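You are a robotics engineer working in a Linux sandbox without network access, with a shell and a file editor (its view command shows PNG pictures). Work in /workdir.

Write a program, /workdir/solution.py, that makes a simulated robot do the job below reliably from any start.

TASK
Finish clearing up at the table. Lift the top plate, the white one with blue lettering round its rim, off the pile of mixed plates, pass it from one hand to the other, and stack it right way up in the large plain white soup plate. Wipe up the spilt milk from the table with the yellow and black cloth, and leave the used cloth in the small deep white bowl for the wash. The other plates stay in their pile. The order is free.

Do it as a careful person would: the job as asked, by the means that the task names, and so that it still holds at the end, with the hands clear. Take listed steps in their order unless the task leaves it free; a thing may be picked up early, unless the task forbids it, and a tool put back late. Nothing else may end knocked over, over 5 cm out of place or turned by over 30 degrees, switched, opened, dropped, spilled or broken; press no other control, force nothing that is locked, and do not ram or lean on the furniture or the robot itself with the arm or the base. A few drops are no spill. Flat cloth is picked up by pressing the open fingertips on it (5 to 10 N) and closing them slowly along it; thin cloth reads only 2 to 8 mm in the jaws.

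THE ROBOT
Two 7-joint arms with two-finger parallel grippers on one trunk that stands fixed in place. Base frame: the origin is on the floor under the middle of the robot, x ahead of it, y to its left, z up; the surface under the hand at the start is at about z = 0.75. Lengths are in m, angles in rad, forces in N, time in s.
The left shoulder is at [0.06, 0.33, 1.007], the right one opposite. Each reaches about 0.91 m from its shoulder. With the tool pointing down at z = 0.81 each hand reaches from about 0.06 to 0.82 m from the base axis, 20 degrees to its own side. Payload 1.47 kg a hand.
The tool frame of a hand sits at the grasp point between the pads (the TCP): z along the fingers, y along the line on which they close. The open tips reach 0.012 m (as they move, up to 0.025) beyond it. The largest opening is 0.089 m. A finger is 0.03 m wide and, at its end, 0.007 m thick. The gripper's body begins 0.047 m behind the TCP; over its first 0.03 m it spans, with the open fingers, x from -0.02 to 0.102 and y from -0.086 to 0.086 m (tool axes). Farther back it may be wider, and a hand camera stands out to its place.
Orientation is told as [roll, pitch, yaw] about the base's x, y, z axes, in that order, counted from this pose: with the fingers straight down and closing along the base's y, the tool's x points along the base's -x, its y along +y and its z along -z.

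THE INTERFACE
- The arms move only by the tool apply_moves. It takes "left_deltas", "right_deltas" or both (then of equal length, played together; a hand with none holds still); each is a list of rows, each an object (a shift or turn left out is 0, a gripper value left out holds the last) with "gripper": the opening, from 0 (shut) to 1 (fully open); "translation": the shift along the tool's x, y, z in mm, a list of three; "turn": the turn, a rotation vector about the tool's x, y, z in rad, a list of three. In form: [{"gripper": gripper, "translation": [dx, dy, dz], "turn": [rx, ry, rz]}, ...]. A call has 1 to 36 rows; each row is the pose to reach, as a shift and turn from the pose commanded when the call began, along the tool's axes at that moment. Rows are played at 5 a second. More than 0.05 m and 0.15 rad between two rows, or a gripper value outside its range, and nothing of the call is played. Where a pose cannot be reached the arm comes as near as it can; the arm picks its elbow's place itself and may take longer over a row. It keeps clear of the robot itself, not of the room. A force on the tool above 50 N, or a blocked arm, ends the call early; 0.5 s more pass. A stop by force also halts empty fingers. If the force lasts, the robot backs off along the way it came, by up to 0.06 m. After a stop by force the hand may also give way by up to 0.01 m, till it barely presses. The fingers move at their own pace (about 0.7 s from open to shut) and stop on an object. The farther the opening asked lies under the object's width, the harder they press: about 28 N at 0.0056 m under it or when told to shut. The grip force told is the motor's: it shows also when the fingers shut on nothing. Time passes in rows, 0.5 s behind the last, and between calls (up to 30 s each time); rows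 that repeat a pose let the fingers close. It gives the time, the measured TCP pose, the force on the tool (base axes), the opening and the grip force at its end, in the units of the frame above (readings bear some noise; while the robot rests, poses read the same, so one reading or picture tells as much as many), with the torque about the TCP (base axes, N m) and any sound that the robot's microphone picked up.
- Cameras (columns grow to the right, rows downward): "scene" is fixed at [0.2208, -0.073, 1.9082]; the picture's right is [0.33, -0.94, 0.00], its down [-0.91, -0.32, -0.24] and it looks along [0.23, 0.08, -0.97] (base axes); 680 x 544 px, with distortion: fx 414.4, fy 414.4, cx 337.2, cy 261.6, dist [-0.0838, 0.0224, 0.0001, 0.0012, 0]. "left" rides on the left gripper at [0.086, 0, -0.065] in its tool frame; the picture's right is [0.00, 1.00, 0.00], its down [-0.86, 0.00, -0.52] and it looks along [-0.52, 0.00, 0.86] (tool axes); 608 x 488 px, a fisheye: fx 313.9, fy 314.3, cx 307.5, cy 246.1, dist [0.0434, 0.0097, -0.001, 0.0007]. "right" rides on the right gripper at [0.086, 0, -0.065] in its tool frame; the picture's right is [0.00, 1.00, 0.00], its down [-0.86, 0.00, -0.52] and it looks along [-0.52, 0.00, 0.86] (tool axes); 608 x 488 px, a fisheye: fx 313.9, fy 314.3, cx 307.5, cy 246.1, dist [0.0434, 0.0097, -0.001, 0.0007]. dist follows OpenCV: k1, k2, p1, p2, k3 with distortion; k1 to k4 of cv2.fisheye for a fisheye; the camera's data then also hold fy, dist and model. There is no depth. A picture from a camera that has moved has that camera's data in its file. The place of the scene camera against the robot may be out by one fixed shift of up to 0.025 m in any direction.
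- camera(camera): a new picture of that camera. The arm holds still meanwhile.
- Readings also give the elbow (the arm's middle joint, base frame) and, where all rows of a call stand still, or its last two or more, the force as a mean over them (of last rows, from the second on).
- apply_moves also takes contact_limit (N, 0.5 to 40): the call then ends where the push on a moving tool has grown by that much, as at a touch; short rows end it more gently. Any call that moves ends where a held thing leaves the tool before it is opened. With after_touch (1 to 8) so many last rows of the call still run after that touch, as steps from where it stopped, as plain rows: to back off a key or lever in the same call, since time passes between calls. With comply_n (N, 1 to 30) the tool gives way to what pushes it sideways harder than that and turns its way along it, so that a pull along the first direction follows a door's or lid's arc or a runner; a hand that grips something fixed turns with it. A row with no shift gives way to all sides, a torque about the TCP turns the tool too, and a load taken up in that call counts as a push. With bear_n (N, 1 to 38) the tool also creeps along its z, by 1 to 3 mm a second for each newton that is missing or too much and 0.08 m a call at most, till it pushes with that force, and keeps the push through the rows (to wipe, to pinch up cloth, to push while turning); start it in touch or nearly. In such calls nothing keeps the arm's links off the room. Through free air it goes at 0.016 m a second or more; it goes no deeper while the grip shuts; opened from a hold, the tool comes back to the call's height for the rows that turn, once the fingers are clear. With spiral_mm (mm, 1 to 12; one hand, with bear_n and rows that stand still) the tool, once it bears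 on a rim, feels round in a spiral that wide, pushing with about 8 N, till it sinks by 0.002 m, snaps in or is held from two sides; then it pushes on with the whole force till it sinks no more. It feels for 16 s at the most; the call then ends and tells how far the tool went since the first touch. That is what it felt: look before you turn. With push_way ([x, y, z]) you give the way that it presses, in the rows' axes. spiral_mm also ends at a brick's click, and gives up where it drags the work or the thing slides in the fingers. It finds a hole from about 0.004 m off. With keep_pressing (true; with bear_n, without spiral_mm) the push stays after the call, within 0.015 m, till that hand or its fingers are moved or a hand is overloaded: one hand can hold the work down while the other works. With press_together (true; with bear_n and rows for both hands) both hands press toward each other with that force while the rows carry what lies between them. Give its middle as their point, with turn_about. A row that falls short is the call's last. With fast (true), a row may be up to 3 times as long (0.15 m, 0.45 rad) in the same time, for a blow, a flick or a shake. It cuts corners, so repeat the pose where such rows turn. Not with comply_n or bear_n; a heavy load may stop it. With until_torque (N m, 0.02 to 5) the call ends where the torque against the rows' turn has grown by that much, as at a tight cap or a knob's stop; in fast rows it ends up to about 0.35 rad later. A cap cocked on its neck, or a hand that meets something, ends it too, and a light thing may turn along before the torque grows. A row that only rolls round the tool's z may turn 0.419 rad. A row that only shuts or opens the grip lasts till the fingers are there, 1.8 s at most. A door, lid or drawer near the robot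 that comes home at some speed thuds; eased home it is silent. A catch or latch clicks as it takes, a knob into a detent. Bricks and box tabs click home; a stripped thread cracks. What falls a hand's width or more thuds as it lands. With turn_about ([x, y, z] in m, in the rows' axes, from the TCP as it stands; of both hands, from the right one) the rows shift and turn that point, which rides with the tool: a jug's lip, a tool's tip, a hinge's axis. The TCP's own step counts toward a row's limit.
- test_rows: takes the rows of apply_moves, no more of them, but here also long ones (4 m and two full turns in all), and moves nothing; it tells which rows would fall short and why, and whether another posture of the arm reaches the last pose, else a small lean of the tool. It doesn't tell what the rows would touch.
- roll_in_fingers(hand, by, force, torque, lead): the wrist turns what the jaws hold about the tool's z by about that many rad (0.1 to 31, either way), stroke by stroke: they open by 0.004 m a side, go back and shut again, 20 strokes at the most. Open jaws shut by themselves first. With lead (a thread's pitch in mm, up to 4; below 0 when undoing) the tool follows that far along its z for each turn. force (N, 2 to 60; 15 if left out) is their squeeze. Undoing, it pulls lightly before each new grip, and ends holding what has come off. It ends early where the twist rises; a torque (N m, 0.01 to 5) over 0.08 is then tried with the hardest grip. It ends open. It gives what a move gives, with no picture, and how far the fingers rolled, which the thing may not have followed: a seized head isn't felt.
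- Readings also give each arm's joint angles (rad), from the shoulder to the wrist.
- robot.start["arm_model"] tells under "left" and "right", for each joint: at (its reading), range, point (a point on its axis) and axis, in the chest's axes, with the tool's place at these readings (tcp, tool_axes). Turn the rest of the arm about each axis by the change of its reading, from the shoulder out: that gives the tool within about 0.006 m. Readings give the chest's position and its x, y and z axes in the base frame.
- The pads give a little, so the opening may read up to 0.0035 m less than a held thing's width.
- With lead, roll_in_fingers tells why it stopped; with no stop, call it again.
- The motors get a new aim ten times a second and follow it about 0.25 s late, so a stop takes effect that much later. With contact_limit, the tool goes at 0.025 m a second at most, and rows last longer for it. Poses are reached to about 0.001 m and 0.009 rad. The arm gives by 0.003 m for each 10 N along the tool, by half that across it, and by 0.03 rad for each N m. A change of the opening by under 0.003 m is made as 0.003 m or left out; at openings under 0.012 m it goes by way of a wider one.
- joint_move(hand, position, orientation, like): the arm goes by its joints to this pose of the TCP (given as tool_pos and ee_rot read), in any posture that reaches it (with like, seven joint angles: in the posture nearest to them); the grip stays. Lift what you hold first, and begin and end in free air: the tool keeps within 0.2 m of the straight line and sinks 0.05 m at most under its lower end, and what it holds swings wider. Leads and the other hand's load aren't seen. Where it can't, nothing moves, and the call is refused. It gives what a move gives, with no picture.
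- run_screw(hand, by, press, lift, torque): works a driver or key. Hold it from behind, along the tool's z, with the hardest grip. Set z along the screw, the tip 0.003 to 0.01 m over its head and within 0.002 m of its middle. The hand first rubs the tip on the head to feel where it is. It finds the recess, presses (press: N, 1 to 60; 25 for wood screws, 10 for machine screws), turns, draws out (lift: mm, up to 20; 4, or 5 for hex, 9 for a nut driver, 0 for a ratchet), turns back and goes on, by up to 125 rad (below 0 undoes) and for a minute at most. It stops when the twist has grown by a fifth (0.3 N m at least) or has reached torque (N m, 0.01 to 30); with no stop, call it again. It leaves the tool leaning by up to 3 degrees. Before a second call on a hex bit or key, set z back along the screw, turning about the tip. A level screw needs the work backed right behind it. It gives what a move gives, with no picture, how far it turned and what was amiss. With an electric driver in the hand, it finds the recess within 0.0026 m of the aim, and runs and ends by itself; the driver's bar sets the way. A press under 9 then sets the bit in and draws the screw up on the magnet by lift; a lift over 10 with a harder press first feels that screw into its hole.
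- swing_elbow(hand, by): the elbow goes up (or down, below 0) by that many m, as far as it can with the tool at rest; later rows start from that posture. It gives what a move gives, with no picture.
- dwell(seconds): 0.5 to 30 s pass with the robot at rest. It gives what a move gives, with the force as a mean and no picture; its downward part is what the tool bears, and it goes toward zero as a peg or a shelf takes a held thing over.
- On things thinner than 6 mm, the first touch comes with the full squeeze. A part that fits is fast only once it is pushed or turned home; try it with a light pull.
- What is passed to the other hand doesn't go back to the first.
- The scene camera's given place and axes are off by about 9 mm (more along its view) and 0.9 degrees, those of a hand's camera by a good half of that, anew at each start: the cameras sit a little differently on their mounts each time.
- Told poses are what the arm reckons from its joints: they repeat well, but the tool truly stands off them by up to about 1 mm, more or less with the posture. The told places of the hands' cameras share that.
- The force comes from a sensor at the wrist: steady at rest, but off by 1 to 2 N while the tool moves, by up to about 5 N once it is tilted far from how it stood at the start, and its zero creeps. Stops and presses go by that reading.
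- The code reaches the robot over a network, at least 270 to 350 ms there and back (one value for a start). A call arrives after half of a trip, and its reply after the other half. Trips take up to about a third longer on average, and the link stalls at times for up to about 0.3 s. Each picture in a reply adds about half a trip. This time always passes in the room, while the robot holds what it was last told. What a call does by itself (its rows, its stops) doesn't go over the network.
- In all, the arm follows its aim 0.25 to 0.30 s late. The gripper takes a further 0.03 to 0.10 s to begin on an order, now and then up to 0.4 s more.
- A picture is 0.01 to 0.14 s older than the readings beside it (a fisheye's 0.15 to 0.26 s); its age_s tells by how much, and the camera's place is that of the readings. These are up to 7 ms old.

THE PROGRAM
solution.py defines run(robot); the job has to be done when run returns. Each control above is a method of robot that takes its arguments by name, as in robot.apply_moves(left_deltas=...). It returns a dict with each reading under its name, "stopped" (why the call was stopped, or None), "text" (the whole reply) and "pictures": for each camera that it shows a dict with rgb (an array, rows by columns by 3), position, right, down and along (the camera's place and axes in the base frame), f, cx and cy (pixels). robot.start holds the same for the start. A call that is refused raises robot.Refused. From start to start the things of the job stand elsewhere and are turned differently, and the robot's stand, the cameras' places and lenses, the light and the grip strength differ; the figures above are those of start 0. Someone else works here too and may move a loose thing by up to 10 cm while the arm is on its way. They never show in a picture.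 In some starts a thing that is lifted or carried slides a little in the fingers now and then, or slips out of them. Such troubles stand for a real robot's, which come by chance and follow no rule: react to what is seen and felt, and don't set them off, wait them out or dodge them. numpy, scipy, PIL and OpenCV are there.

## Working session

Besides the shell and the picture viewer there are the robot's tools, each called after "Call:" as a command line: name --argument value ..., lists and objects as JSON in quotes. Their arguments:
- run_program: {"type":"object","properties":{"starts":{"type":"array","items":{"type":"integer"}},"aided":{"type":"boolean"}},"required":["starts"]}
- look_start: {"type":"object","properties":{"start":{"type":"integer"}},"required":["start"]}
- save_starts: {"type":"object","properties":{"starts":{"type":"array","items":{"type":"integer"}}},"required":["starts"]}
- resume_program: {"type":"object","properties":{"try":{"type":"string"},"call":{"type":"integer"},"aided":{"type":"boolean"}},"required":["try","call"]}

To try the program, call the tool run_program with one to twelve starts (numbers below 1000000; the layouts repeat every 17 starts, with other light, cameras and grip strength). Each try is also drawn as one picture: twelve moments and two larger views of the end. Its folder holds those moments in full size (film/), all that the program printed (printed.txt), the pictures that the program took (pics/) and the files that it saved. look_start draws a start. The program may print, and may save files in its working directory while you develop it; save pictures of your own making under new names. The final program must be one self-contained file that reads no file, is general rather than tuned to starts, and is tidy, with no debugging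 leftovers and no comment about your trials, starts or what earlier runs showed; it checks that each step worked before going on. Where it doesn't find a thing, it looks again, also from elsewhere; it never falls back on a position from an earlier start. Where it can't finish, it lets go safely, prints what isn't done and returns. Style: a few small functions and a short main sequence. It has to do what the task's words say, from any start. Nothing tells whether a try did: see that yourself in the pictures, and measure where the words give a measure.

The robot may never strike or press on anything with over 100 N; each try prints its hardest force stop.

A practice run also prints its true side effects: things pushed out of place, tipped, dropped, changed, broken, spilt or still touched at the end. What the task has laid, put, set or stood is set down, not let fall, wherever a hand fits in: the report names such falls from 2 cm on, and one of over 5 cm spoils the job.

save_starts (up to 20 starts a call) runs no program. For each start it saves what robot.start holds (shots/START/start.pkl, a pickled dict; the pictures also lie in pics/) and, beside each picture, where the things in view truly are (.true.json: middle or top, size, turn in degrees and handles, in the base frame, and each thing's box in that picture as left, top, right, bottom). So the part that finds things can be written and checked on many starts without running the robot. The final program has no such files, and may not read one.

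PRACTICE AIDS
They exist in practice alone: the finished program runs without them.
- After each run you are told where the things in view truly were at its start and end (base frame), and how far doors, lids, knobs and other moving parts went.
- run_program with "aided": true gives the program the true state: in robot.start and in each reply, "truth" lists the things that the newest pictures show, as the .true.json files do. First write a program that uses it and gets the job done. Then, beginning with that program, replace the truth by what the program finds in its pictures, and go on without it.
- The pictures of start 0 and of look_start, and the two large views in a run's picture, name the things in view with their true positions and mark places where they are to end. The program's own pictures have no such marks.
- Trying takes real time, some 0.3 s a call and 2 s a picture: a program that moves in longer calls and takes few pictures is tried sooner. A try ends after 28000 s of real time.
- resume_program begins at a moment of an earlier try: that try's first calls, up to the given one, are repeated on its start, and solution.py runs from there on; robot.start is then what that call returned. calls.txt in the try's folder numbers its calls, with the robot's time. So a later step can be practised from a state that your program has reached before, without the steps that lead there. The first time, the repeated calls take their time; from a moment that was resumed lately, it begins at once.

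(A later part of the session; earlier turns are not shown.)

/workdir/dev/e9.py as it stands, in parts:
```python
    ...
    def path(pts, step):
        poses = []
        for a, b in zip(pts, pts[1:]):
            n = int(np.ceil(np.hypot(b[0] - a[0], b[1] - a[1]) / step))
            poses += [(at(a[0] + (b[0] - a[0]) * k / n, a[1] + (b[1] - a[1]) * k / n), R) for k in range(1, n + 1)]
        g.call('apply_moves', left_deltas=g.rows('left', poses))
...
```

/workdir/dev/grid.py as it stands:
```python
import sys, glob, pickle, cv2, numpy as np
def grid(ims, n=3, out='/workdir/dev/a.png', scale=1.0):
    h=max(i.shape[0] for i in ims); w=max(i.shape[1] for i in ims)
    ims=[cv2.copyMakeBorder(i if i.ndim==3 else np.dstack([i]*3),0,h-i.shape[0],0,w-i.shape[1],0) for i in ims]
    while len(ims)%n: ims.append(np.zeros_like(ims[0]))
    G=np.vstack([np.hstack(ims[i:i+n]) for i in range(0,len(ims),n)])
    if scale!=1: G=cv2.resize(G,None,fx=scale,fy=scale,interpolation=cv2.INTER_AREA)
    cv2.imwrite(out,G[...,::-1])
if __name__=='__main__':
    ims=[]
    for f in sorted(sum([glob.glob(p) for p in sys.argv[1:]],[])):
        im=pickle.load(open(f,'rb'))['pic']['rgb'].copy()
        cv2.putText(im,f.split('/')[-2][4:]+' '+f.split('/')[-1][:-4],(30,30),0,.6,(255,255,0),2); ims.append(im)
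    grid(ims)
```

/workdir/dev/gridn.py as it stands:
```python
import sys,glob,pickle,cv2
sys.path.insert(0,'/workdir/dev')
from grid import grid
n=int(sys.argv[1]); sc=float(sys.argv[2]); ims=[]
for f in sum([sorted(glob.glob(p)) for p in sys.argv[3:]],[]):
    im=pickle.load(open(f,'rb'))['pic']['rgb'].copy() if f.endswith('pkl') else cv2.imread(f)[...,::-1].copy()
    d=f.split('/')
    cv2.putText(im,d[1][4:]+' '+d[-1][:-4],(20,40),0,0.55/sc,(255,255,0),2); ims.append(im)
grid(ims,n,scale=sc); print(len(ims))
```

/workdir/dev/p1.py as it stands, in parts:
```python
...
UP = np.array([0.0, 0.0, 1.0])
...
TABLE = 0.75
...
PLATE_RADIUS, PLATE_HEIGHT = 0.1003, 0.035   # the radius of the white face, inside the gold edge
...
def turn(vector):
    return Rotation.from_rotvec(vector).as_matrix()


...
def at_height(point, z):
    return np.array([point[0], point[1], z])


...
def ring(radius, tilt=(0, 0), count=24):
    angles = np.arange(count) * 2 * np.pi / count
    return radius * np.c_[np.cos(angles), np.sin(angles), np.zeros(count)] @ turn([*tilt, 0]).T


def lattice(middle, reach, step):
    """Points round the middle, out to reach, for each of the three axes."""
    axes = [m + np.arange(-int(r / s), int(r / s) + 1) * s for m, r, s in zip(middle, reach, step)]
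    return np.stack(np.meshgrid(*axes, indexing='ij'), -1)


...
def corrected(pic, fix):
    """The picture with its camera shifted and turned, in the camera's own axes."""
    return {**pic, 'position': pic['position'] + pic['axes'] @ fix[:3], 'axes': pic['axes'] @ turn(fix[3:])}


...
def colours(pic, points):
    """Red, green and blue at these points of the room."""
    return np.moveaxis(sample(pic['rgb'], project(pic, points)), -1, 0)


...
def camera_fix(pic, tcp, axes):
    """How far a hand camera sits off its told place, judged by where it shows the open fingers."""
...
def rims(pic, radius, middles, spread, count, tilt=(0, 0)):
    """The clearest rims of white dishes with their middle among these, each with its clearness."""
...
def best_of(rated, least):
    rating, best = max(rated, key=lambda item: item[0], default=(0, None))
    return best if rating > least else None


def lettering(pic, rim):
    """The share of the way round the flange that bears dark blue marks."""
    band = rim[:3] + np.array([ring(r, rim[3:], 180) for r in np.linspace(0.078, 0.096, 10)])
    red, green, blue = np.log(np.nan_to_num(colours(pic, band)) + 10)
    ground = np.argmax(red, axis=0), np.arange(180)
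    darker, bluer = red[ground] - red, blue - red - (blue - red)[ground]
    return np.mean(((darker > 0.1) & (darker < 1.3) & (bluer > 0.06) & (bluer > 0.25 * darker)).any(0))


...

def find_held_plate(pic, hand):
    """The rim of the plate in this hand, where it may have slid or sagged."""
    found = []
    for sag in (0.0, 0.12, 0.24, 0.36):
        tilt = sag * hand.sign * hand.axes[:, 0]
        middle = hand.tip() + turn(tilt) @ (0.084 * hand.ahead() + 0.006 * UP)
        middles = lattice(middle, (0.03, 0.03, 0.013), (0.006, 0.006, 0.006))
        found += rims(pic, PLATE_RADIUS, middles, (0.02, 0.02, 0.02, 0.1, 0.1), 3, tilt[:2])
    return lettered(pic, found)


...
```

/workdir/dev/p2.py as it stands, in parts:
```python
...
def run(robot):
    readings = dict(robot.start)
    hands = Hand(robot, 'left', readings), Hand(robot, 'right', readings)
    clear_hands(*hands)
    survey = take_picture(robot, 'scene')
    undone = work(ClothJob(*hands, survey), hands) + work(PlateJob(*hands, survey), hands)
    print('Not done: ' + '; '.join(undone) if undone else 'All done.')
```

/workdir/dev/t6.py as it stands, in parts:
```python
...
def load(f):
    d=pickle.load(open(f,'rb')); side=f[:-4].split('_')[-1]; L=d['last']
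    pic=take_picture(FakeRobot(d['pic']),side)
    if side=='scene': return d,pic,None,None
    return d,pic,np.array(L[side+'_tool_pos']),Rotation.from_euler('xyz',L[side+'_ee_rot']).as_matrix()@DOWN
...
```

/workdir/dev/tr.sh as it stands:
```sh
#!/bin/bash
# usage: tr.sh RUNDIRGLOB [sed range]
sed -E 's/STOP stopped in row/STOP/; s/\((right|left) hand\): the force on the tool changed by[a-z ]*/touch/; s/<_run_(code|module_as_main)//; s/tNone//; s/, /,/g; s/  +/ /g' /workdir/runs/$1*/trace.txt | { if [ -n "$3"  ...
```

View /workdir/dev/a.png

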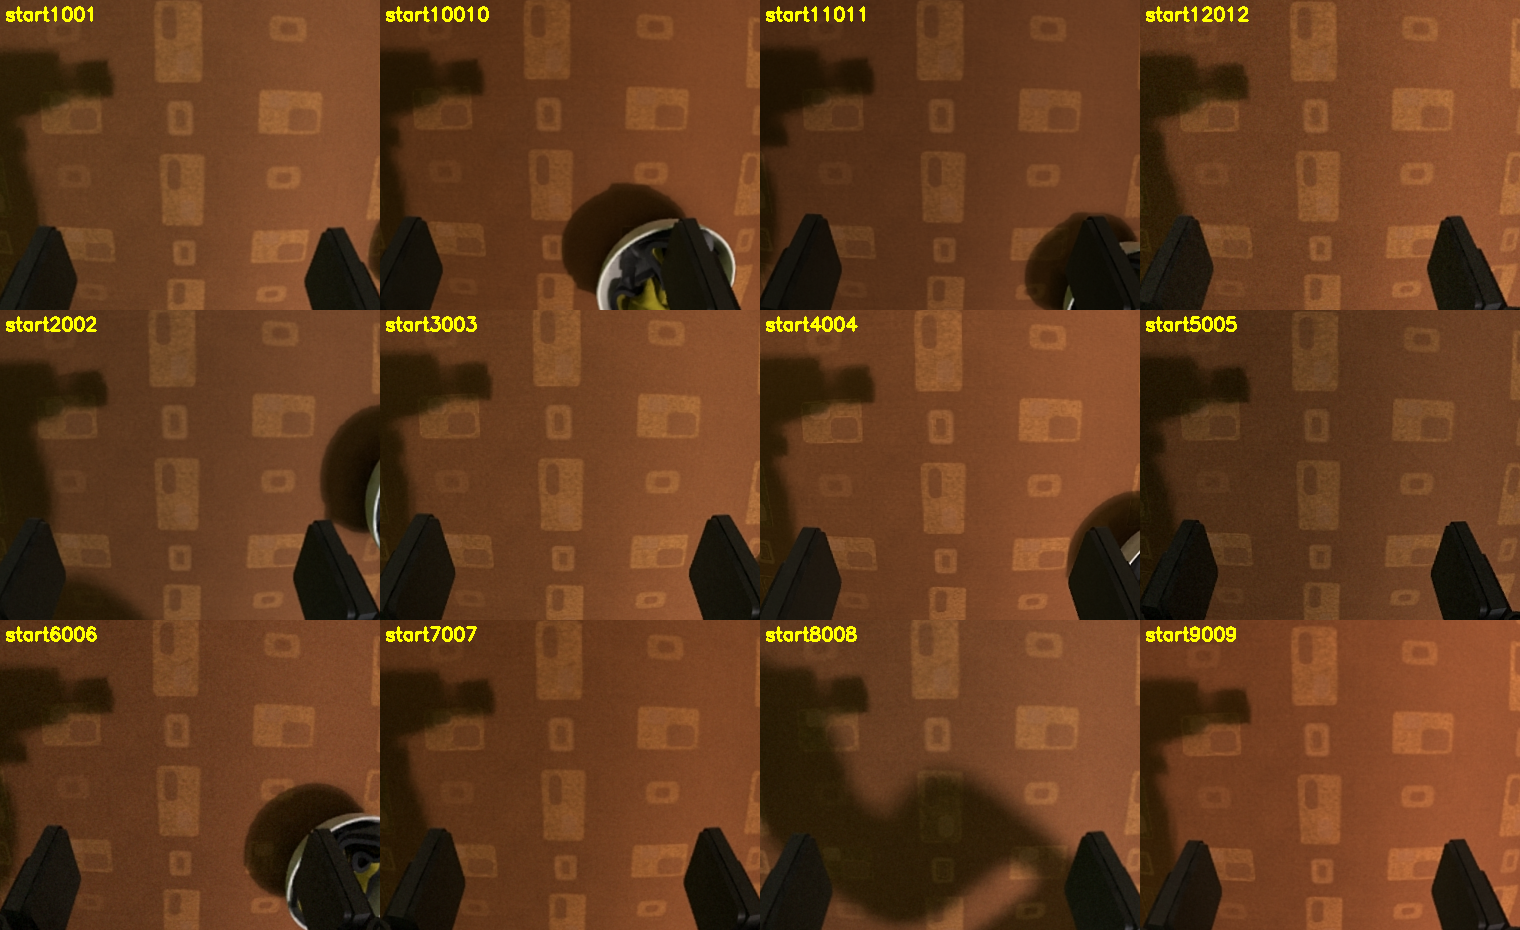

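```bash
cd /workdir && cat dev/p1.py dev/p2.py > dev/v1.py && ls runs/016_start40/*.pkl | xargs -n1 basename | tr '\n' ' '; echo; ls runs/016_start41/*.pkl | xargs -n1 basename | tr '\n' ' '; python dev/gridn.py 4 0.7 runs/016_start42/c042_left.pkl runs/016_start42/c046_right.pkl runs/016_start42/c040_scene.pkl runs/016_start42/c039_left.pkl 'runs/016_start40/c08[468]*.pkl' 'runs/016_start40/c090*.pkl'; dev/tr.sh 017_start11011 | grep -B1 camera_fix | grep -v '^--' | paste - - | cut -c1-100
```

```text
c003_scene.pkl c009_left.pkl c011_right.pkl c013_left.pkl c015_left.pkl c028_scene.pkl c033_scene.pkl c037_left.pkl c039_left.pkl c047_right.pkl c060_scene.pkl c064_left.pkl c066_right.pkl c068_right.pkl c070_right.pkl c080_scene.pkl c084_left.pkl c086_right.pkl c088_right.pkl c090_right.pkl 
c005_scene.pkl c011_left.pkl c013_right.pkl c015_left.pkl c017_left.pkl c030_scene.pkl c035_scene.pkl c039_left.pkl c041_left.pkl c049_right.pkl c062_scene.pkl c066_left.pkl c068_right.pkl c070_right.pkl c072_right.pkl c082_scene.pkl c086_left.pkl c088_right.pkl c090_right.pkl c092_right.pkl c094_scene.pkl c095_left.pkl c097_right.pkl c098_right.pkl c100_right.pkl c102_right.pkl c104_right.pkl c106_right.pkl c108_right.pkl c110_right.pkl c112_right.pkl c114_left.pkl c116_right.pkl c118_right.pkl c119_scene.pkl c121_right.pkl c122_left.pkl c124_right.pkl c125_right.pkl c127_right.pkl c129_right.pkl c131_right.pkl c133_right.pkl c135_right.pkl c137_right.pkl c139_left.pkl c141_right.pkl c143_right.pkl c145_right.pkl c147_scene.pkl c148_left.pkl c150_right.pkl c151_right.pkl c153_right.pkl c155_right.pkl c157_right.pkl c159_right.pkl 8
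7 picture right seek<prepare	 camera_fix -> [ 1.763 3.072 10.655] q0.46
9 picture right seek<prepare	 camera_fix -> [-2.897 2.224 1.649] q0.99
19 picture left look_at_bowl<wipe	 camera_fix -> [ 2.596 -4.761 6.018] q0.72
26 picture left _run_code	 camera_fix -> [ 2.859 -4.806 6.028] q0.82
28 picture left look_at_bowl<leave_in_bowl	 camera_fix -> [ 2.739 -4.788 6.118] q0.76
30 picture left look_at_bowl<leave_in_bowl	 camera_fix -> [ 2.71 -4.769 6.041] q0.76
45 picture left seek<prepare	 camera_fix -> [ 3.7 -5.326 6.516] q0.84
49 picture left seek<lift	 camera_fix -> [ 3.078 -5.596 6.234] q0.82
73 picture left stack	 camera_fix -> [ 2.896 -5.511 5.972] q0.68
82 picture left is_stacked	 camera_fix -> [ 3.108 -5.437 6.106] q0.55
```

View /workdir/dev/a.png

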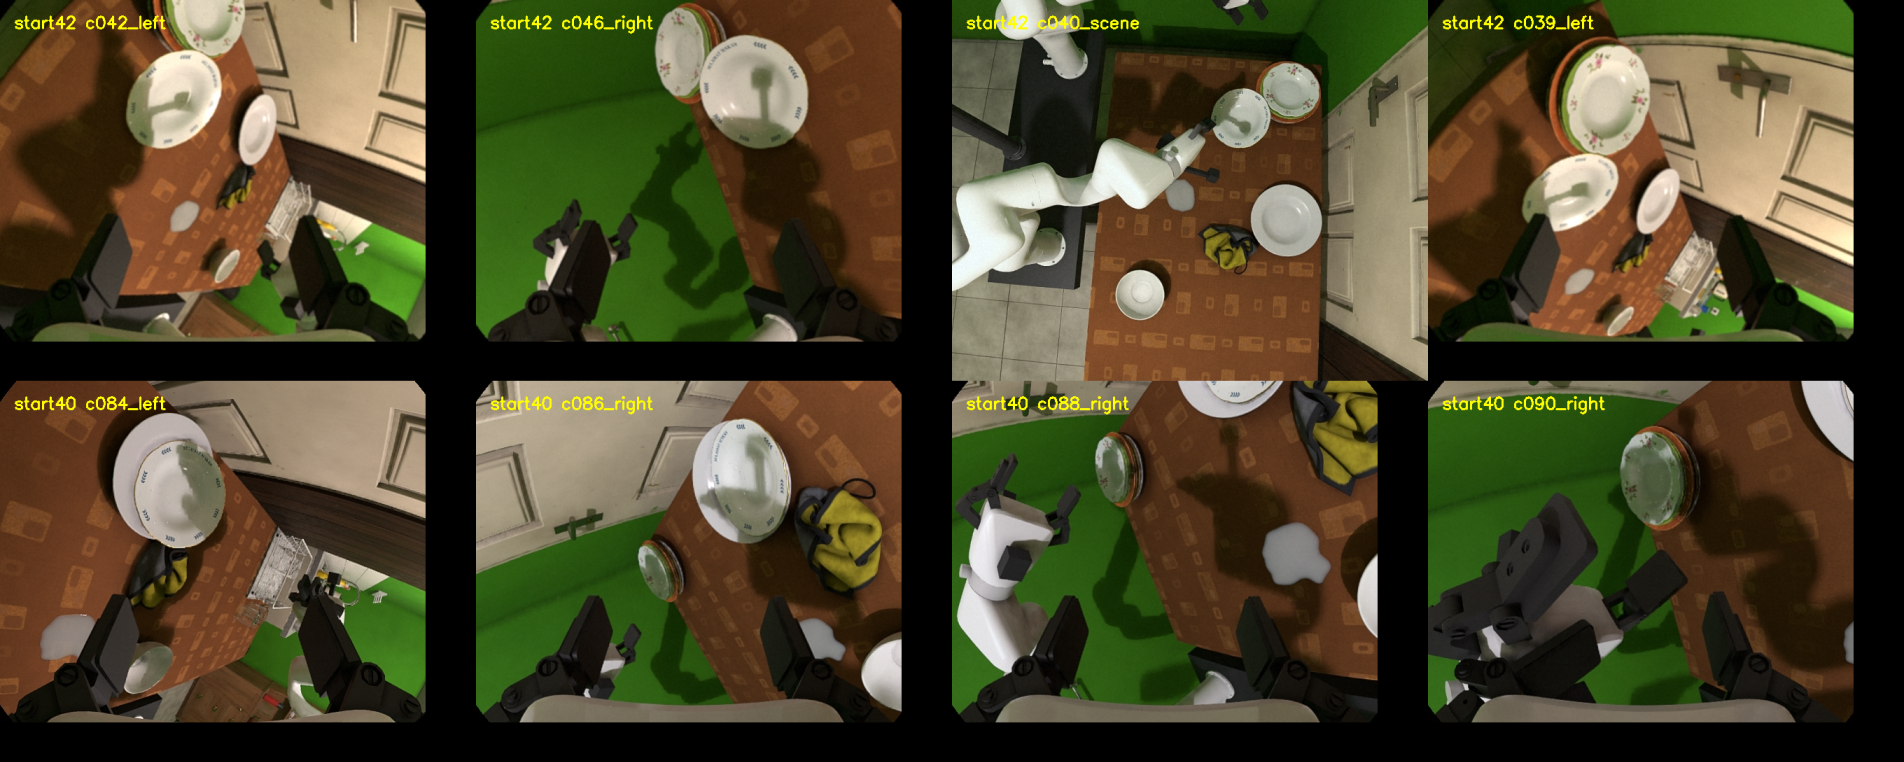

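```bash
cd /workdir && python - <<'EOF'
s=open('/workdir/dev/p1.py').read()
a=s.index("def lettering(pic, rim):"); b=s.index("def find_held_plate(")
s=s[:a]+'''def blue_marks(bands, size):
    """Which cells are small marks on white that take more from the red than from the blue."""
    red, green, blue = np.log(np.nan_to_num(bands) + 10)
    ground = np.array([cv2.morphologyEx(band, cv2.MORPH_CLOSE, np.ones(size)) for band in (red, green, blue)])
    less_red, less_green, less_blue = ground - (red, green, blue)
    on_white = ground[2] > np.maximum(ground[:2].max(0) - 0.35, np.log(60))
    return on_white & (less_red > 0.07) & (less_red > 1.25 * less_blue + 0.015) & (less_red > less_green)


def lettering(pic, rim):
    """The share of the way round the flange that bears blue marks."""
    band = rim[:3] + np.array([ring(r, rim[3:], 180) for r in np.linspace(0.072, 0.098, 14)])
    return blue_marks(colours(pic, band), (9, 1))[3:-2].any(0).mean()


def lettered(pic, found, least=0.62):
    return best_of([(clear * min(lettering(pic, rim) / 0.2, 1), rim) for rim, clear in found], least)


def find_plate(pic, near, reach):
    """The rim of the lettered plate where it rests: level as a rule, else leaning on something."""
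    middles = lattice(at_height(near, TABLE + 0.08), (reach, reach, 0.046), (0.008, 0.008, 0.015))
    found = rims(pic, PLATE_RADIUS, middles, (0.02, 0.02, 0.02, 0.03, 0.03), 10)
    level = lettered(pic, found, 0.8)
    if level is not None:
        return level
    for tilt in ring(0.28, count=6)[:, :2]:
        found += rims(pic, PLATE_RADIUS, middles, (0.02, 0.02, 0.02, 0.15, 0.15), 4, tilt)
    return lettered(pic, found)


'''+s[b:]
open('/workdir/dev/p1.py','w').write(s)
EOF
cat > dev/t12.py <<'EOF'
import sys; sys.path.insert(0,'dev')
from t6 import *
import re, p1
from multiprocessing import Pool
cv2.setNumThreads(1)
def runfix(run):
    out={'scene':np.zeros(6)}
    for side in ('left','right'):
        best=(np.zeros(6),0)
        for f in sorted(glob.glob(f'{run}/c*_{side}.pkl')):
            d,pic,p,R=load(f)
            if d['last'][side+'_grip_width']>0.087:
                x=camera_fix(pic,p,R)
                if x[1]>best[1]: best=x
                if best[1]>0.9: break
        out[side]=best[0]
    return out
def job(run):
    fx=runfix(run); tr=open(run+'/trace.txt').read(); out=[]
    for n,cam,where in re.findall(r'^(\d+) picture (\w+) (\S+)',tr,re.M):
        d,pic,p,R=load(f'{run}/c{int(n):03d}_{cam}.pkl'); pic=corrected(pic,fx[cam])
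        T={t['name']:t for t in d['truth']}
        a=T.get('lettered plate')
        if a and a['centre'][2]>0.86: near=T.get('flowered plate',a)['centre']
        else: near=(a or T.get('flowered plate') or {'centre':[.8,.3,.8]})['centre']
        got=[]
        orig=p1.best_of
        def spy(rated,least):
            got[:]=[max(rated,key=lambda i:i[0],default=(0,None))]; return orig(rated,least)
        p1.best_of=spy
        t0=time.time(); x=find_plate(pic,np.array(near),0.25); p1.best_of=orig
        r,b=got[0]
        if b is None: continue
        err=(b[:3]-turn([*b[3:],0])@UP*.0178-a['centre'])*1000 if a else np.ones(3)*999
        out.append((run[5:],n,cam,where[:14],round(r,2),round(lettering(pic,b),2),np.round(err),round(np.degrees(np.hypot(*b[3:]))),a and a['tilt'],a and a['centre'][2],round(time.time()-t0,1)))
    return out
if __name__=='__main__':
    runs=sum([sorted(glob.glob(f'runs/{g}*')) for g in sys.argv[1:]],[])
    res=sum(Pool(2).map(job,runs),[])
    pickle.dump(res,open('/tmp/t12.pkl','wb'))
EOF
time python dev/t12.py 013 015 016 && python - <<'EOF'
import pickle,numpy as np,collections
res=pickle.load(open('/tmp/t12.pkl','rb'))
g=collections.defaultdict(list)
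for r in res:
    ok=np.linalg.norm(r[6])<55
    if r[0].startswith('016') : continue
    g[(r[2],r[3],ok)].append(r)
for k,v in sorted(g.items()): print(k,len(v),'rating',min(r[4] for r in v),max(r[4] for r in v),'let',min(r[5] for r in v),max(r[5] for r in v),'err',np.max([np.abs(r[6]) for r in v],0),'tilt',max(r[7] for r in v))
print('false in 016:',[(r[0][9:],r[1],r[2],r[4],r[5]) for r in res if r[0].startswith('016') and np.linalg.norm(r[6])>=55 and r[4]>0.4])
for r in [r for r in res if r[0].startswith('016') and np.linalg.norm(r[6])<55 and r[8]>8][::2][:32]: print(r[0][9:],*r[1:])
EOF
```

```text
('left', '_run_code<_run', np.False_) 4 rating 0.26 0.34 let 0.13 0.16 err [49. 16. 55.] tilt 7
('left', '_run_code<_run', np.True_) 4 rating 0.44 0.69 let 0.18 0.24 err [25.  9. 29.] tilt 3
('left', 'hook_plate<lif', np.True_) 10 rating 0.98 1.0 let 0.29 0.41 err [1. 3. 3.] tilt 1
('left', 'is_stacked<_ru', np.False_) 3 rating 0.98 1.0 let 0.2 0.24 err [17. 44. 39.] tilt 1
('left', 'is_stacked<_ru', np.True_) 7 rating 0.81 1.0 let 0.19 0.39 err [16. 38. 38.] tilt 2
('left', 'look_at_bowl<l', np.False_) 7 rating 0.27 0.34 let 0.13 0.16 err [49. 17. 56.] tilt 7
('left', 'look_at_bowl<l', np.True_) 9 rating 0.26 0.67 let 0.13 0.23 err [34. 13. 40.] tilt 6
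('left', 'look_at_bowl<w', np.False_) 4 rating 0.27 0.32 let 0.13 0.16 err [50. 18. 56.] tilt 7
('left', 'look_at_bowl<w', np.True_) 4 rating 0.43 0.68 let 0.17 0.23 err [31.  9. 35.] tilt 6
('left', 'seek<lift', np.True_) 10 rating 0.91 1.0 let 0.37 0.43 err [4. 6. 2.] tilt 3
('left', 'seek<prepare', np.True_) 10 rating 0.92 1.0 let 0.37 0.43 err [4. 7. 4.] tilt 3
('left', 'stack<_run_cod', np.True_) 10 rating 0.65 0.99 let 0.23 0.4 err [17. 27. 22.] tilt 5
('right', 'hand_over<_run', np.False_) 5 rating 0.54 0.61 let 0.19 0.31 err [79. 84. 83.] tilt 18
('right', 'hand_over<_run', np.True_) 5 rating 0.72 0.99 let 0.29 0.41 err [16. 20. 17.] tilt 6
('right', 'hover<stack', np.False_) 10 rating 0.08 0.26 let 0.03 0.11 err [118. 392.  58.] tilt 31
('right', 'seek<prepare', np.True_) 10 rating 0.04 0.41 let 0.01 0.08 err [11. 45. 18.] tilt 9
('scene', '_run_code<_run', np.True_) 10 rating 0.82 1.0 let 0.2 0.41 err [40. 26. 29.] tilt 2
('scene', 'guesses<seek', np.True_) 1 rating 1.0 1.0 let 0.41 0.41 err [18.  3. 19.] tilt 1
false in 016: [('40', '60', 'scene', np.float64(0.74), np.float64(0.22))]
40 28 scene _drop<carry 0.87 0.21 [ 8. 10. 46.] 1 18 0.849 0.1
40 84 left is_stacked 0.92 0.38 [-0.  0.  1.] 13 15 0.786 0.1
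40 88 right seek<lift 0.04 0.02 [ 2. 44.  2.] 7 15 0.786 0.8
41 82 scene _drop<carry 0.88 0.21 [-13.  -8.   3.] 13 14 0.785 0.7
41 88 right is_stacked 0.53 0.11 [-1.  1. 28.] 1 14 0.785 0.8
41 95 left guesses<seek 0.97 0.32 [0. 2. 1.] 13 14 0.785 0.7
41 98 right guesses<seek 0.75 0.15 [-3. -1. 29.] 1 14 0.785 0.7
41 114 left is_stacked 0.96 0.37 [0. 1. 1.] 12 14 0.785 0.1
41 118 right seek<lift 0.07 0.03 [-28.   3.  44.] 2 14 0.785 0.8
41 121 right seek<lift 0.92 0.18 [-6. -4. 28.] 1 14 0.785 0.1
41 124 right seek<lift 0.78 0.16 [-4. -2. 29.] 2 14 0.785 0.8
41 131 right seek<lift 0.22 0.07 [-16.   8.  26.] 2 14 0.785 0.8
41 139 left is_stacked 0.97 0.38 [0. 1. 0.] 12 14 0.785 0.1
41 143 right seek<lift 0.07 0.03 [-23.  10.  34.] 1 14 0.785 0.7
41 150 right seek<lift 0.69 0.14 [-3.  1. 29.] 1 14 0.785 0.8
41 153 right seek<lift 0.72 0.14 [-4. -2. 28.] 1 14 0.785 0.8
42 35 scene _drop<carry 0.98 0.27 [ -8.  11. -12.] 6 20 0.781 0.1
42 40 scene guesses<seek 0.98 0.3 [ -8.  12. -13.] 6 20 0.781 0.1
42 43 left guesses<seek 1.0 0.22 [-1. -1.  1.] 20 20 0.781 0.7
42 46 right guesses<seek 1.0 0.33 [0. 3. 1.] 20 20 0.781 0.7
42 50 left seek<lift 1.0 0.21 [ 0. -0.  1.] 20 20 0.781 0.7
42 54 left seek<lift 1.0 0.23 [-0.  0.  1.] 20 20 0.781 0.7
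42 62 scene guesses<seek 0.94 0.3 [-9. 10. -9.] 6 20 0.781 0.1
42 66 left hook_plate<lif 0.48 0.12 [ 11. -12.  -6.] 21 20 0.781 0.8
42 71 scene guesses<seek 0.93 0.29 [ -9.  10. -10.] 6 20 0.781 0.1
42 74 left guesses<seek 1.0 0.21 [-0. -1.  0.] 20 20 0.781 0.8
42 77 left seek<lift 1.0 0.24 [ 0. -1.  0.] 20 20 0.781 0.7
42 83 left seek<lift 1.0 0.2 [-0. -1.  0.] 20 20 0.781 0.7
42 86 left seek<lift 1.0 0.24 [-0. -1.  0.] 20 20 0.781 0.8
42 92 left seek<lift 0.83 0.17 [-0. -0.  1.] 20 20 0.781 0.8
42 95 left seek<lift 1.0 0.22 [-0. -1.  0.] 20 20 0.781 0.8
42 98 left seek<lift 1.0 0.2 [-1. -1.  0.] 20 20 0.781 0.8
real	1m27.894s
user	2m37.486s
sys	0m15.030s
```

```bash
cd /workdir && cat dev/p1.py
```

```text
"""Clears the table: wipes up the milk, leaves the cloth in the bowl, and stacks the lettered plate in the soup plate."""
import cv2
import numpy as np
from scipy.spatial.transform import Rotation

UP = np.array([0.0, 0.0, 1.0])
DOWN = np.diag([-1.0, 1.0, -1.0])            # tool axes at zero roll, pitch and yaw
CAMERA = np.array([0.086, 0.0, -0.065])      # hand camera, in the tool frame
OPEN = 0.0887                                # largest opening
TIP = 0.0247                                 # nearly shut fingertips, beyond the TCP
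SHOULDER = np.array([0.06, 0.33])            # the left one
TABLE = 0.75
CARRY, CLEAR = TABLE + 0.24, TABLE + 0.3     # heights of the hand with the cloth, and of an idle hand
AREA = np.array([0.6, -0.02, TABLE]), 0.62   # middle and half width of the part of the table that is searched
SEARCH_SPOTS = [np.array([x, y, TABLE]) for x, y in ((0.45, 0.25), (0.7, 0.25), (0.7, 0), (0.45, 0), (0.4, -0.3), (0.7, -0.3))]

PLATE_RADIUS, PLATE_HEIGHT = 0.1003, 0.035   # the radius of the white face, inside the gold edge
SOUP_RADIUS, SOUP_HEIGHT = 0.116, 0.037
BOWL_RADIUS, BOWL_HEIGHT = 0.075, 0.067
LETTERING_RADIUS = 0.085
FLANGE = 0.32                                # slope of the lettered plate's flange
GRIP_RADIUS = 0.079                          # fingertips to the plate's middle in a deep grip
PASS_POINT = np.array([0.64, 0.12, 0.9])
PASS_HEADING = 0.92


class Failed(Exception):
    """A step could not be done."""


# ---------------------------------------------------------------- geometry

def turn(vector):
    return Rotation.from_rotvec(vector).as_matrix()


def along(heading):
    return np.array([np.cos(heading), np.sin(heading), 0.0])


def at_height(point, z):
    return np.array([point[0], point[1], z])


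def apart(a, b):
    return np.hypot(a[0] - b[0], a[1] - b[1])


def pointing_down(heading, pitch=0.0):
    """Tool axes with the fingers down and the camera looking along the heading."""
    return Rotation.from_euler('yz', [pitch, heading]).as_matrix() @ DOWN


def ring(radius, tilt=(0, 0), count=24):
    angles = np.arange(count) * 2 * np.pi / count
    return radius * np.c_[np.cos(angles), np.sin(angles), np.zeros(count)] @ turn([*tilt, 0]).T


def lattice(middle, reach, step):
    """Points round the middle, out to reach, for each of the three axes."""
    axes = [m + np.arange(-int(r / s), int(r / s) + 1) * s for m, r, s in zip(middle, reach, step)]
    return np.stack(np.meshgrid(*axes, indexing='ij'), -1)


# ---------------------------------------------------------------- pictures

def take_picture(robot, camera):
    pic = dict(robot.camera(camera=camera)['pictures'][camera])
    pic['axes'] = np.array([pic['right'], pic['down'], pic['along']]).T
    pic['rgb'] = cv2.GaussianBlur(pic['rgb'].astype(np.float32), (0, 0), 0.8)
    return pic


def corrected(pic, fix):
    """The picture with its camera shifted and turned, in the camera's own axes."""
    return {**pic, 'position': pic['position'] + pic['axes'] @ fix[:3], 'axes': pic['axes'] @ turn(fix[3:])}


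def project(pic, points):
    v, k = (points - pic['position']) @ pic['axes'], pic['dist']
    if pic['model'] == 'fisheye':
        r = np.hypot(v[..., 0], v[..., 1]) + 1e-12
        angle = np.arctan2(r, v[..., 2])
        scale = angle * np.polyval([*k[3::-1], 1], angle ** 2) / r
        x, y, unseen = v[..., 0] * scale, v[..., 1] * scale, angle > 1.05
    else:
        a, b = (v[..., i] / np.maximum(v[..., 2], 1e-6) for i in (0, 1))
        q = np.minimum(a * a + b * b, 3.0)
        scale = np.polyval([k[4], k[1], k[0], 1], q)
        x = a * scale + 2 * k[2] * a * b + k[3] * (q + 2 * a * a)
        y = b * scale + 2 * k[3] * a * b + k[2] * (q + 2 * b * b)
        unseen = q > 2.0
    pixels = np.stack([pic['f'] * x + pic['cx'], pic['fy'] * y + pic['cy']], -1)
    pixels[unseen] = -100.0
    return pixels


def sample(image, pixels):
    """The image's values at these pixels, NaN outside of it."""
    count = pixels.size // 2
    block = np.resize(pixels.astype(np.float32), (count // 1000 + 1, 1000, 2))
    values = cv2.remap(image, block, None, cv2.INTER_LINEAR, borderValue=(np.nan,) * 3)
    return values.reshape(-1, *image.shape[2:])[:count].reshape(pixels.shape[:-1] + image.shape[2:])


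def colours(pic, points):
    """Red, green and blue at these points of the room."""
    return np.moveaxis(sample(pic['rgb'], project(pic, points)), -1, 0)


def fit_outline(image, outline, guess, spread, reaches, contrast):
    """Fits an outline to where the image falls off. outline(x) gives its pixels and pixels just outside.

    Returns x and the share of the outline that lies on an edge."""
    x = np.array(guess, float)
    for reach in reaches:
        edge, outside = outline(x)
        normal = (outside - edge) / (np.linalg.norm(outside - edge, axis=1, keepdims=True) + 1e-9)
        offsets = np.arange(-reach - 1.5, reach + 1.6, 0.25)
        profile = sample(image, edge[:, None] + offsets[:, None] * normal[:, None])
        drop, offsets = np.nan_to_num(profile[:, :-12] - profile[:, 12:]), offsets[6:-6]
        best = np.argmax(drop * (1 - 0.4 * (offsets / reach) ** 2), axis=1)
        clear = drop[np.arange(len(edge)), best] > contrast
        slope = np.array([((outline(x + e)[0] - edge) * normal).sum(1) for e in 1e-4 * np.eye(len(x))]).T * 1e4
        miss = offsets[best]
        for scale in (reach, reach / 2, reach / 4, reach / 4):
            weighted = slope.T * clear / (1 + (miss / max(scale, 0.7)) ** 2)
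            step = np.linalg.solve(weighted @ slope + np.diag(spread ** -2),
                                   weighted @ offsets[best] + (guess - x) / spread ** 2)
            miss = offsets[best] - slope @ step
        x += step
    return x, np.mean(clear & (np.abs(miss) < 1.5))


def finger_outline():
    """Points on the outline of the open fingers as their camera sees it, and the way out (tool frame, m)."""
    lines = (([16.5, 50.8, -3.2], [16.5, 50.8, 9.3], [0, 1, 0], 8),
             ([16.5, 50.8, 9.3], [16.5, 44.35, 9.3], [0, 0, 1], 6),
             ([16.5, 44.35, 10.6], [-13.5, 44.35, 10.6], [0, 0, 1], 12),
             ([-13.5, 44.35, 9.3], [-13.5, 44.35, -21.2], [-1, 0, 0], 12))
    one = np.array([(point, out) for a, b, out, n in lines for point in np.linspace(a, b, n + 4)[2:-2]])
    both = np.concatenate([one, one * [1, -1, 1]]) / 1000
    return both[:, 0], both[:, 1]


def camera_fix(pic, tcp, axes):
    """How far a hand camera sits off its told place, judged by where it shows the open fingers."""
    red, blue = pic['rgb'][..., 0], pic['rgb'][..., 2]
    dark = -np.log(red + np.maximum(red - blue, 0) + 10)
    edge, out = (points @ axes.T for points in finger_outline())
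    edge += tcp
    shifts = lattice(np.zeros(3), (0.018, 0.018, 0.036), (0.001, 0.001, 0.002)).reshape(-1, 1, 3)
    inner, outer = (sample(dark, project(pic, (edge + k * out)[::3] - shifts @ pic['axes'].T)) for k in (-1.6, 1.6))
    shift = shifts[np.argmax(np.clip(np.nan_to_num(inner - outer), -0.4, 0.4).sum(1)), 0]
    return fit_outline(dark, lambda fix: project(corrected(pic, fix), np.array([edge, edge + out])),
                       np.r_[shift, 0, 0, 0], np.array([0.01, 0.01, 0.01, 0.001, 0.001, 0.003]), (6, 3, 2), 0.15)


# ---------------------------------------------------------------- finding things

def rim_scores(pic, middles, radius, tilt):
    """For each middle, how much of the circle round it has white inside and something darker outside."""
    red, green, blue = colours(pic, middles[:, None] + ring(radius - 0.008, tilt))
    outside = colours(pic, middles[:, None] + ring(radius + 0.007, tilt))[2]
    white = blue > 0.55 * (np.maximum(red, green) + 15)
    return np.nan_to_num(np.clip(np.log((blue + 10) / (outside + 10)) / 0.4, -0.3, 1) * white).mean(1)


def fit_rim(pic, rim, radius, spread):
    """Refines a rim: the place of its middle and its tilt about x and y."""
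    reach = max(0.008 * pic['f'] / np.linalg.norm(rim[:3] - pic['position']), 3)
    return fit_outline(np.log(pic['rgb'][..., 2] + 10),
                       lambda x: project(pic, x[:3] + np.array([ring(r, x[3:], 120) for r in (radius, radius + 0.001)])),
                       rim, np.array(spread), (reach, max(reach / 2, 3), 3, 2), 0.08)


def rims(pic, radius, middles, spread, count, tilt=(0, 0)):
    """The clearest rims of white dishes with their middle among these, each with its clearness."""
    middles = middles.reshape(-1, 3)
    scores = rim_scores(pic, middles, radius, tilt)
    found = []
    while scores.max() > 0.3 and len(found) < count:
        best = middles[np.argmax(scores)]
        found.append(fit_rim(pic, np.r_[best, tilt], radius, spread))
        scores[np.linalg.norm(middles - best, axis=1) < 0.03] = 0
    return found


def best_of(rated, least):
    rating, best = max(rated, key=lambda item: item[0], default=(0, None))
    return best if rating > least else None


def blue_marks(bands, size):
    """Which cells are small marks on white that take more from the red than from the blue."""
    red, green, blue = np.log(np.nan_to_num(bands) + 10)
    ground = np.array([cv2.morphologyEx(band, cv2.MORPH_CLOSE, np.ones(size)) for band in (red, green, blue)])
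    less_red, less_green, less_blue = ground - (red, green, blue)
    on_white = ground[2] > np.maximum(ground[:2].max(0) - 0.35, np.log(60))
    return on_white & (less_red > 0.07) & (less_red > 1.25 * less_blue + 0.015) & (less_red > less_green)


def lettering(pic, rim):
    """The share of the way round the flange that bears blue marks."""
    band = rim[:3] + np.array([ring(r, rim[3:], 180) for r in np.linspace(0.072, 0.098, 14)])
    return blue_marks(colours(pic, band), (9, 1))[3:-2].any(0).mean()


def lettered(pic, found, least=0.62):
    return best_of([(clear * min(lettering(pic, rim) / 0.2, 1), rim) for rim, clear in found], least)


def find_plate(pic, near, reach):
    """The rim of the lettered plate where it rests: level as a rule, else leaning on something."""
    middles = lattice(at_height(near, TABLE + 0.08), (reach, reach, 0.046), (0.008, 0.008, 0.015))
    found = rims(pic, PLATE_RADIUS, middles, (0.02, 0.02, 0.02, 0.03, 0.03), 10)
    level = lettered(pic, found, 0.8)
    if level is not None:
        return level
    for tilt in ring(0.28, count=6)[:, :2]:
        found += rims(pic, PLATE_RADIUS, middles, (0.02, 0.02, 0.02, 0.15, 0.15), 4, tilt)
    return lettered(pic, found)


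def find_held_plate(pic, hand):
    """The rim of the plate in this hand, where it may have slid or sagged."""
    found = []
    for sag in (0.0, 0.12, 0.24, 0.36):
        tilt = sag * hand.sign * hand.axes[:, 0]
        middle = hand.tip() + turn(tilt) @ (0.084 * hand.ahead() + 0.006 * UP)
        middles = lattice(middle, (0.03, 0.03, 0.013), (0.006, 0.006, 0.006))
        found += rims(pic, PLATE_RADIUS, middles, (0.02, 0.02, 0.02, 0.1, 0.1), 3, tilt[:2])
    return lettered(pic, found)


def standing_rims(pic, near, reach, radius, height):
    middles = lattice(at_height(near, TABLE + height), (reach, reach, 0), (0.006, 0.006, 1))
    return rims(pic, radius, middles, (0.02, 0.02, 0.0005, 0.001, 0.001), 4)


def find_soup_plate(pic, near, reach, least=0.7, letters=2.0):
    """The middle of the soup plate's rim. Blue marks count against a rim, by the given weight."""
    found = standing_rims(pic, near, reach, SOUP_RADIUS, SOUP_HEIGHT)
    return best_of([(clear - letters * lettering(pic, rim), rim[:3]) for rim, clear in found], least)


def find_bowl(pic, near, reach, least=0.75):
    """The middle of the bowl's rim."""
    return best_of([(clear, rim[:3]) for rim, clear in standing_rims(pic, near, reach, BOWL_RADIUS, BOWL_HEIGHT)], least)


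def plan_view(pic, near, reach, z):
    """A level plane in 2 mm cells: their places, then their colours, NaN where the fingers may hide them."""
    points = lattice(at_height(near, z), (reach, reach, 0), (0.002, 0.002, 1))[:, :, 0]
    hidden = project(pic, points)[..., 1] > pic.get('finger_row', np.inf)
    return points, np.where(hidden, np.nan, colours(pic, points))


def morph(mask, operation, size):
    disc = cv2.getStructuringElement(cv2.MORPH_ELLIPSE, (size, size))
    return cv2.morphologyEx(mask.astype(np.uint8), operation, disc) > 0


def patches(mask, least):
    """The connected parts of a mask that have this many cells at least, the largest first."""
    labels = cv2.connectedComponents(mask.astype(np.uint8))[1]
    sizes = np.bincount(labels.ravel())
    return [labels == k for k in np.argsort(-sizes) if k and sizes[k] >= least]


def cloth_cells(pic, near, reach, z=TABLE + 0.025):
    """Where the cloth covers a level plane: its yellow side and the black that adjoins it."""
    points, (red, green, blue) = plan_view(pic, near, reach, z)
    yellow = morph((green > 0.76 * red) & (green < 1.1 * red) & (blue < 0.4 * green) & (green > 45), cv2.MORPH_OPEN, 3)
    black = (blue > 0.65 * red) & (blue > 0.65 * green) & (green < 100)
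    for patch in patches(morph(yellow, cv2.MORPH_CLOSE, 11), 120)[:1]:
        close = np.linalg.norm(points - points[patch].mean(0), axis=-1) < 0.13
        whole = morph(morph(patch | (black & close), cv2.MORPH_CLOSE, 7), cv2.MORPH_OPEN, 5)
        return points[max(patches(whole, 1), key=lambda part: (part & patch).sum())]
    return None


def find_cloth(pic, near, reach):
    cells = cloth_cells(pic, near, reach)
    return None if cells is None else cells.mean(0)


def milk_cells(pic, near, reach, least):
    """The largest whitish patch that lies flat on the brown table."""
    points, (red, green, blue) = plan_view(pic, near, reach, TABLE)
    brown = (red > 1.15 * green) & (red > 1.5 * blue)
    white = (blue > 0.72 * np.maximum(red, green)) & (blue > 0.6 * np.median(np.r_[red[brown], 100]))
    for patch in patches(morph(white, cv2.MORPH_OPEN, 3), least):
        border = morph(patch, cv2.MORPH_DILATE, 13) & ~morph(patch, cv2.MORPH_DILATE, 7)
        if patch.sum() < 3800 and brown[border].mean() > 0.7:
            return points[patch]
    return None


def find_milk(pic, near, reach):
    cells = milk_cells(pic, near, reach, 400)
    return None if cells is None else cells.mean(0)


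def cloth_is_in(pic, bowl):
    """Whether the cloth covers the inside of the bowl, with little of it hanging out."""
    points, (red, green, blue) = plan_view(pic, bowl, 0.15, bowl[2])
    radius = np.linalg.norm(points - bowl, axis=-1)
    yellow = (green > 0.76 * red) & (blue < 0.4 * green) & (green > 45)
    white = blue > 0.6 * np.nanpercentile(blue[radius < BOWL_RADIUS], 97)
    return np.mean(~white[radius < 0.06]) > 0.5 and yellow[radius > 0.09].sum() < 0.2 * yellow.sum() + 50


def lettering_middle(pic, near, reach):
    """The middle of the circle that the blue marks make in a level plane."""
    points, bands = plan_view(pic, near, reach + 0.1, near[2])
    red, green, blue = np.log(np.nan_to_num(bands) + 10)
    darker, less_blue = (cv2.morphologyEx(band, cv2.MORPH_BLACKHAT, np.ones((7, 7))) for band in (red, blue))
    on_white = blue + less_blue > np.percentile(blue, 98) - 0.5
    marks = points[on_white & (darker > 0.08) & (darker > less_blue + 0.035)]
    middles = lattice(near, (reach, reach, 0), (0.003, 0.003, 1)).reshape(-1, 1, 3)
    on_circle = np.abs(np.linalg.norm(marks - middles, axis=-1) - LETTERING_RADIUS) < 0.006
    best = np.argmax(on_circle.sum(1))
    x, y, _ = (marks[on_circle[best]] - middles[best]).T
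    sectors = np.histogram(np.arctan2(y, x), 8, (-np.pi, np.pi))[0]
    return middles[best, 0] if np.sum(sectors > 3) >= 5 else None
```

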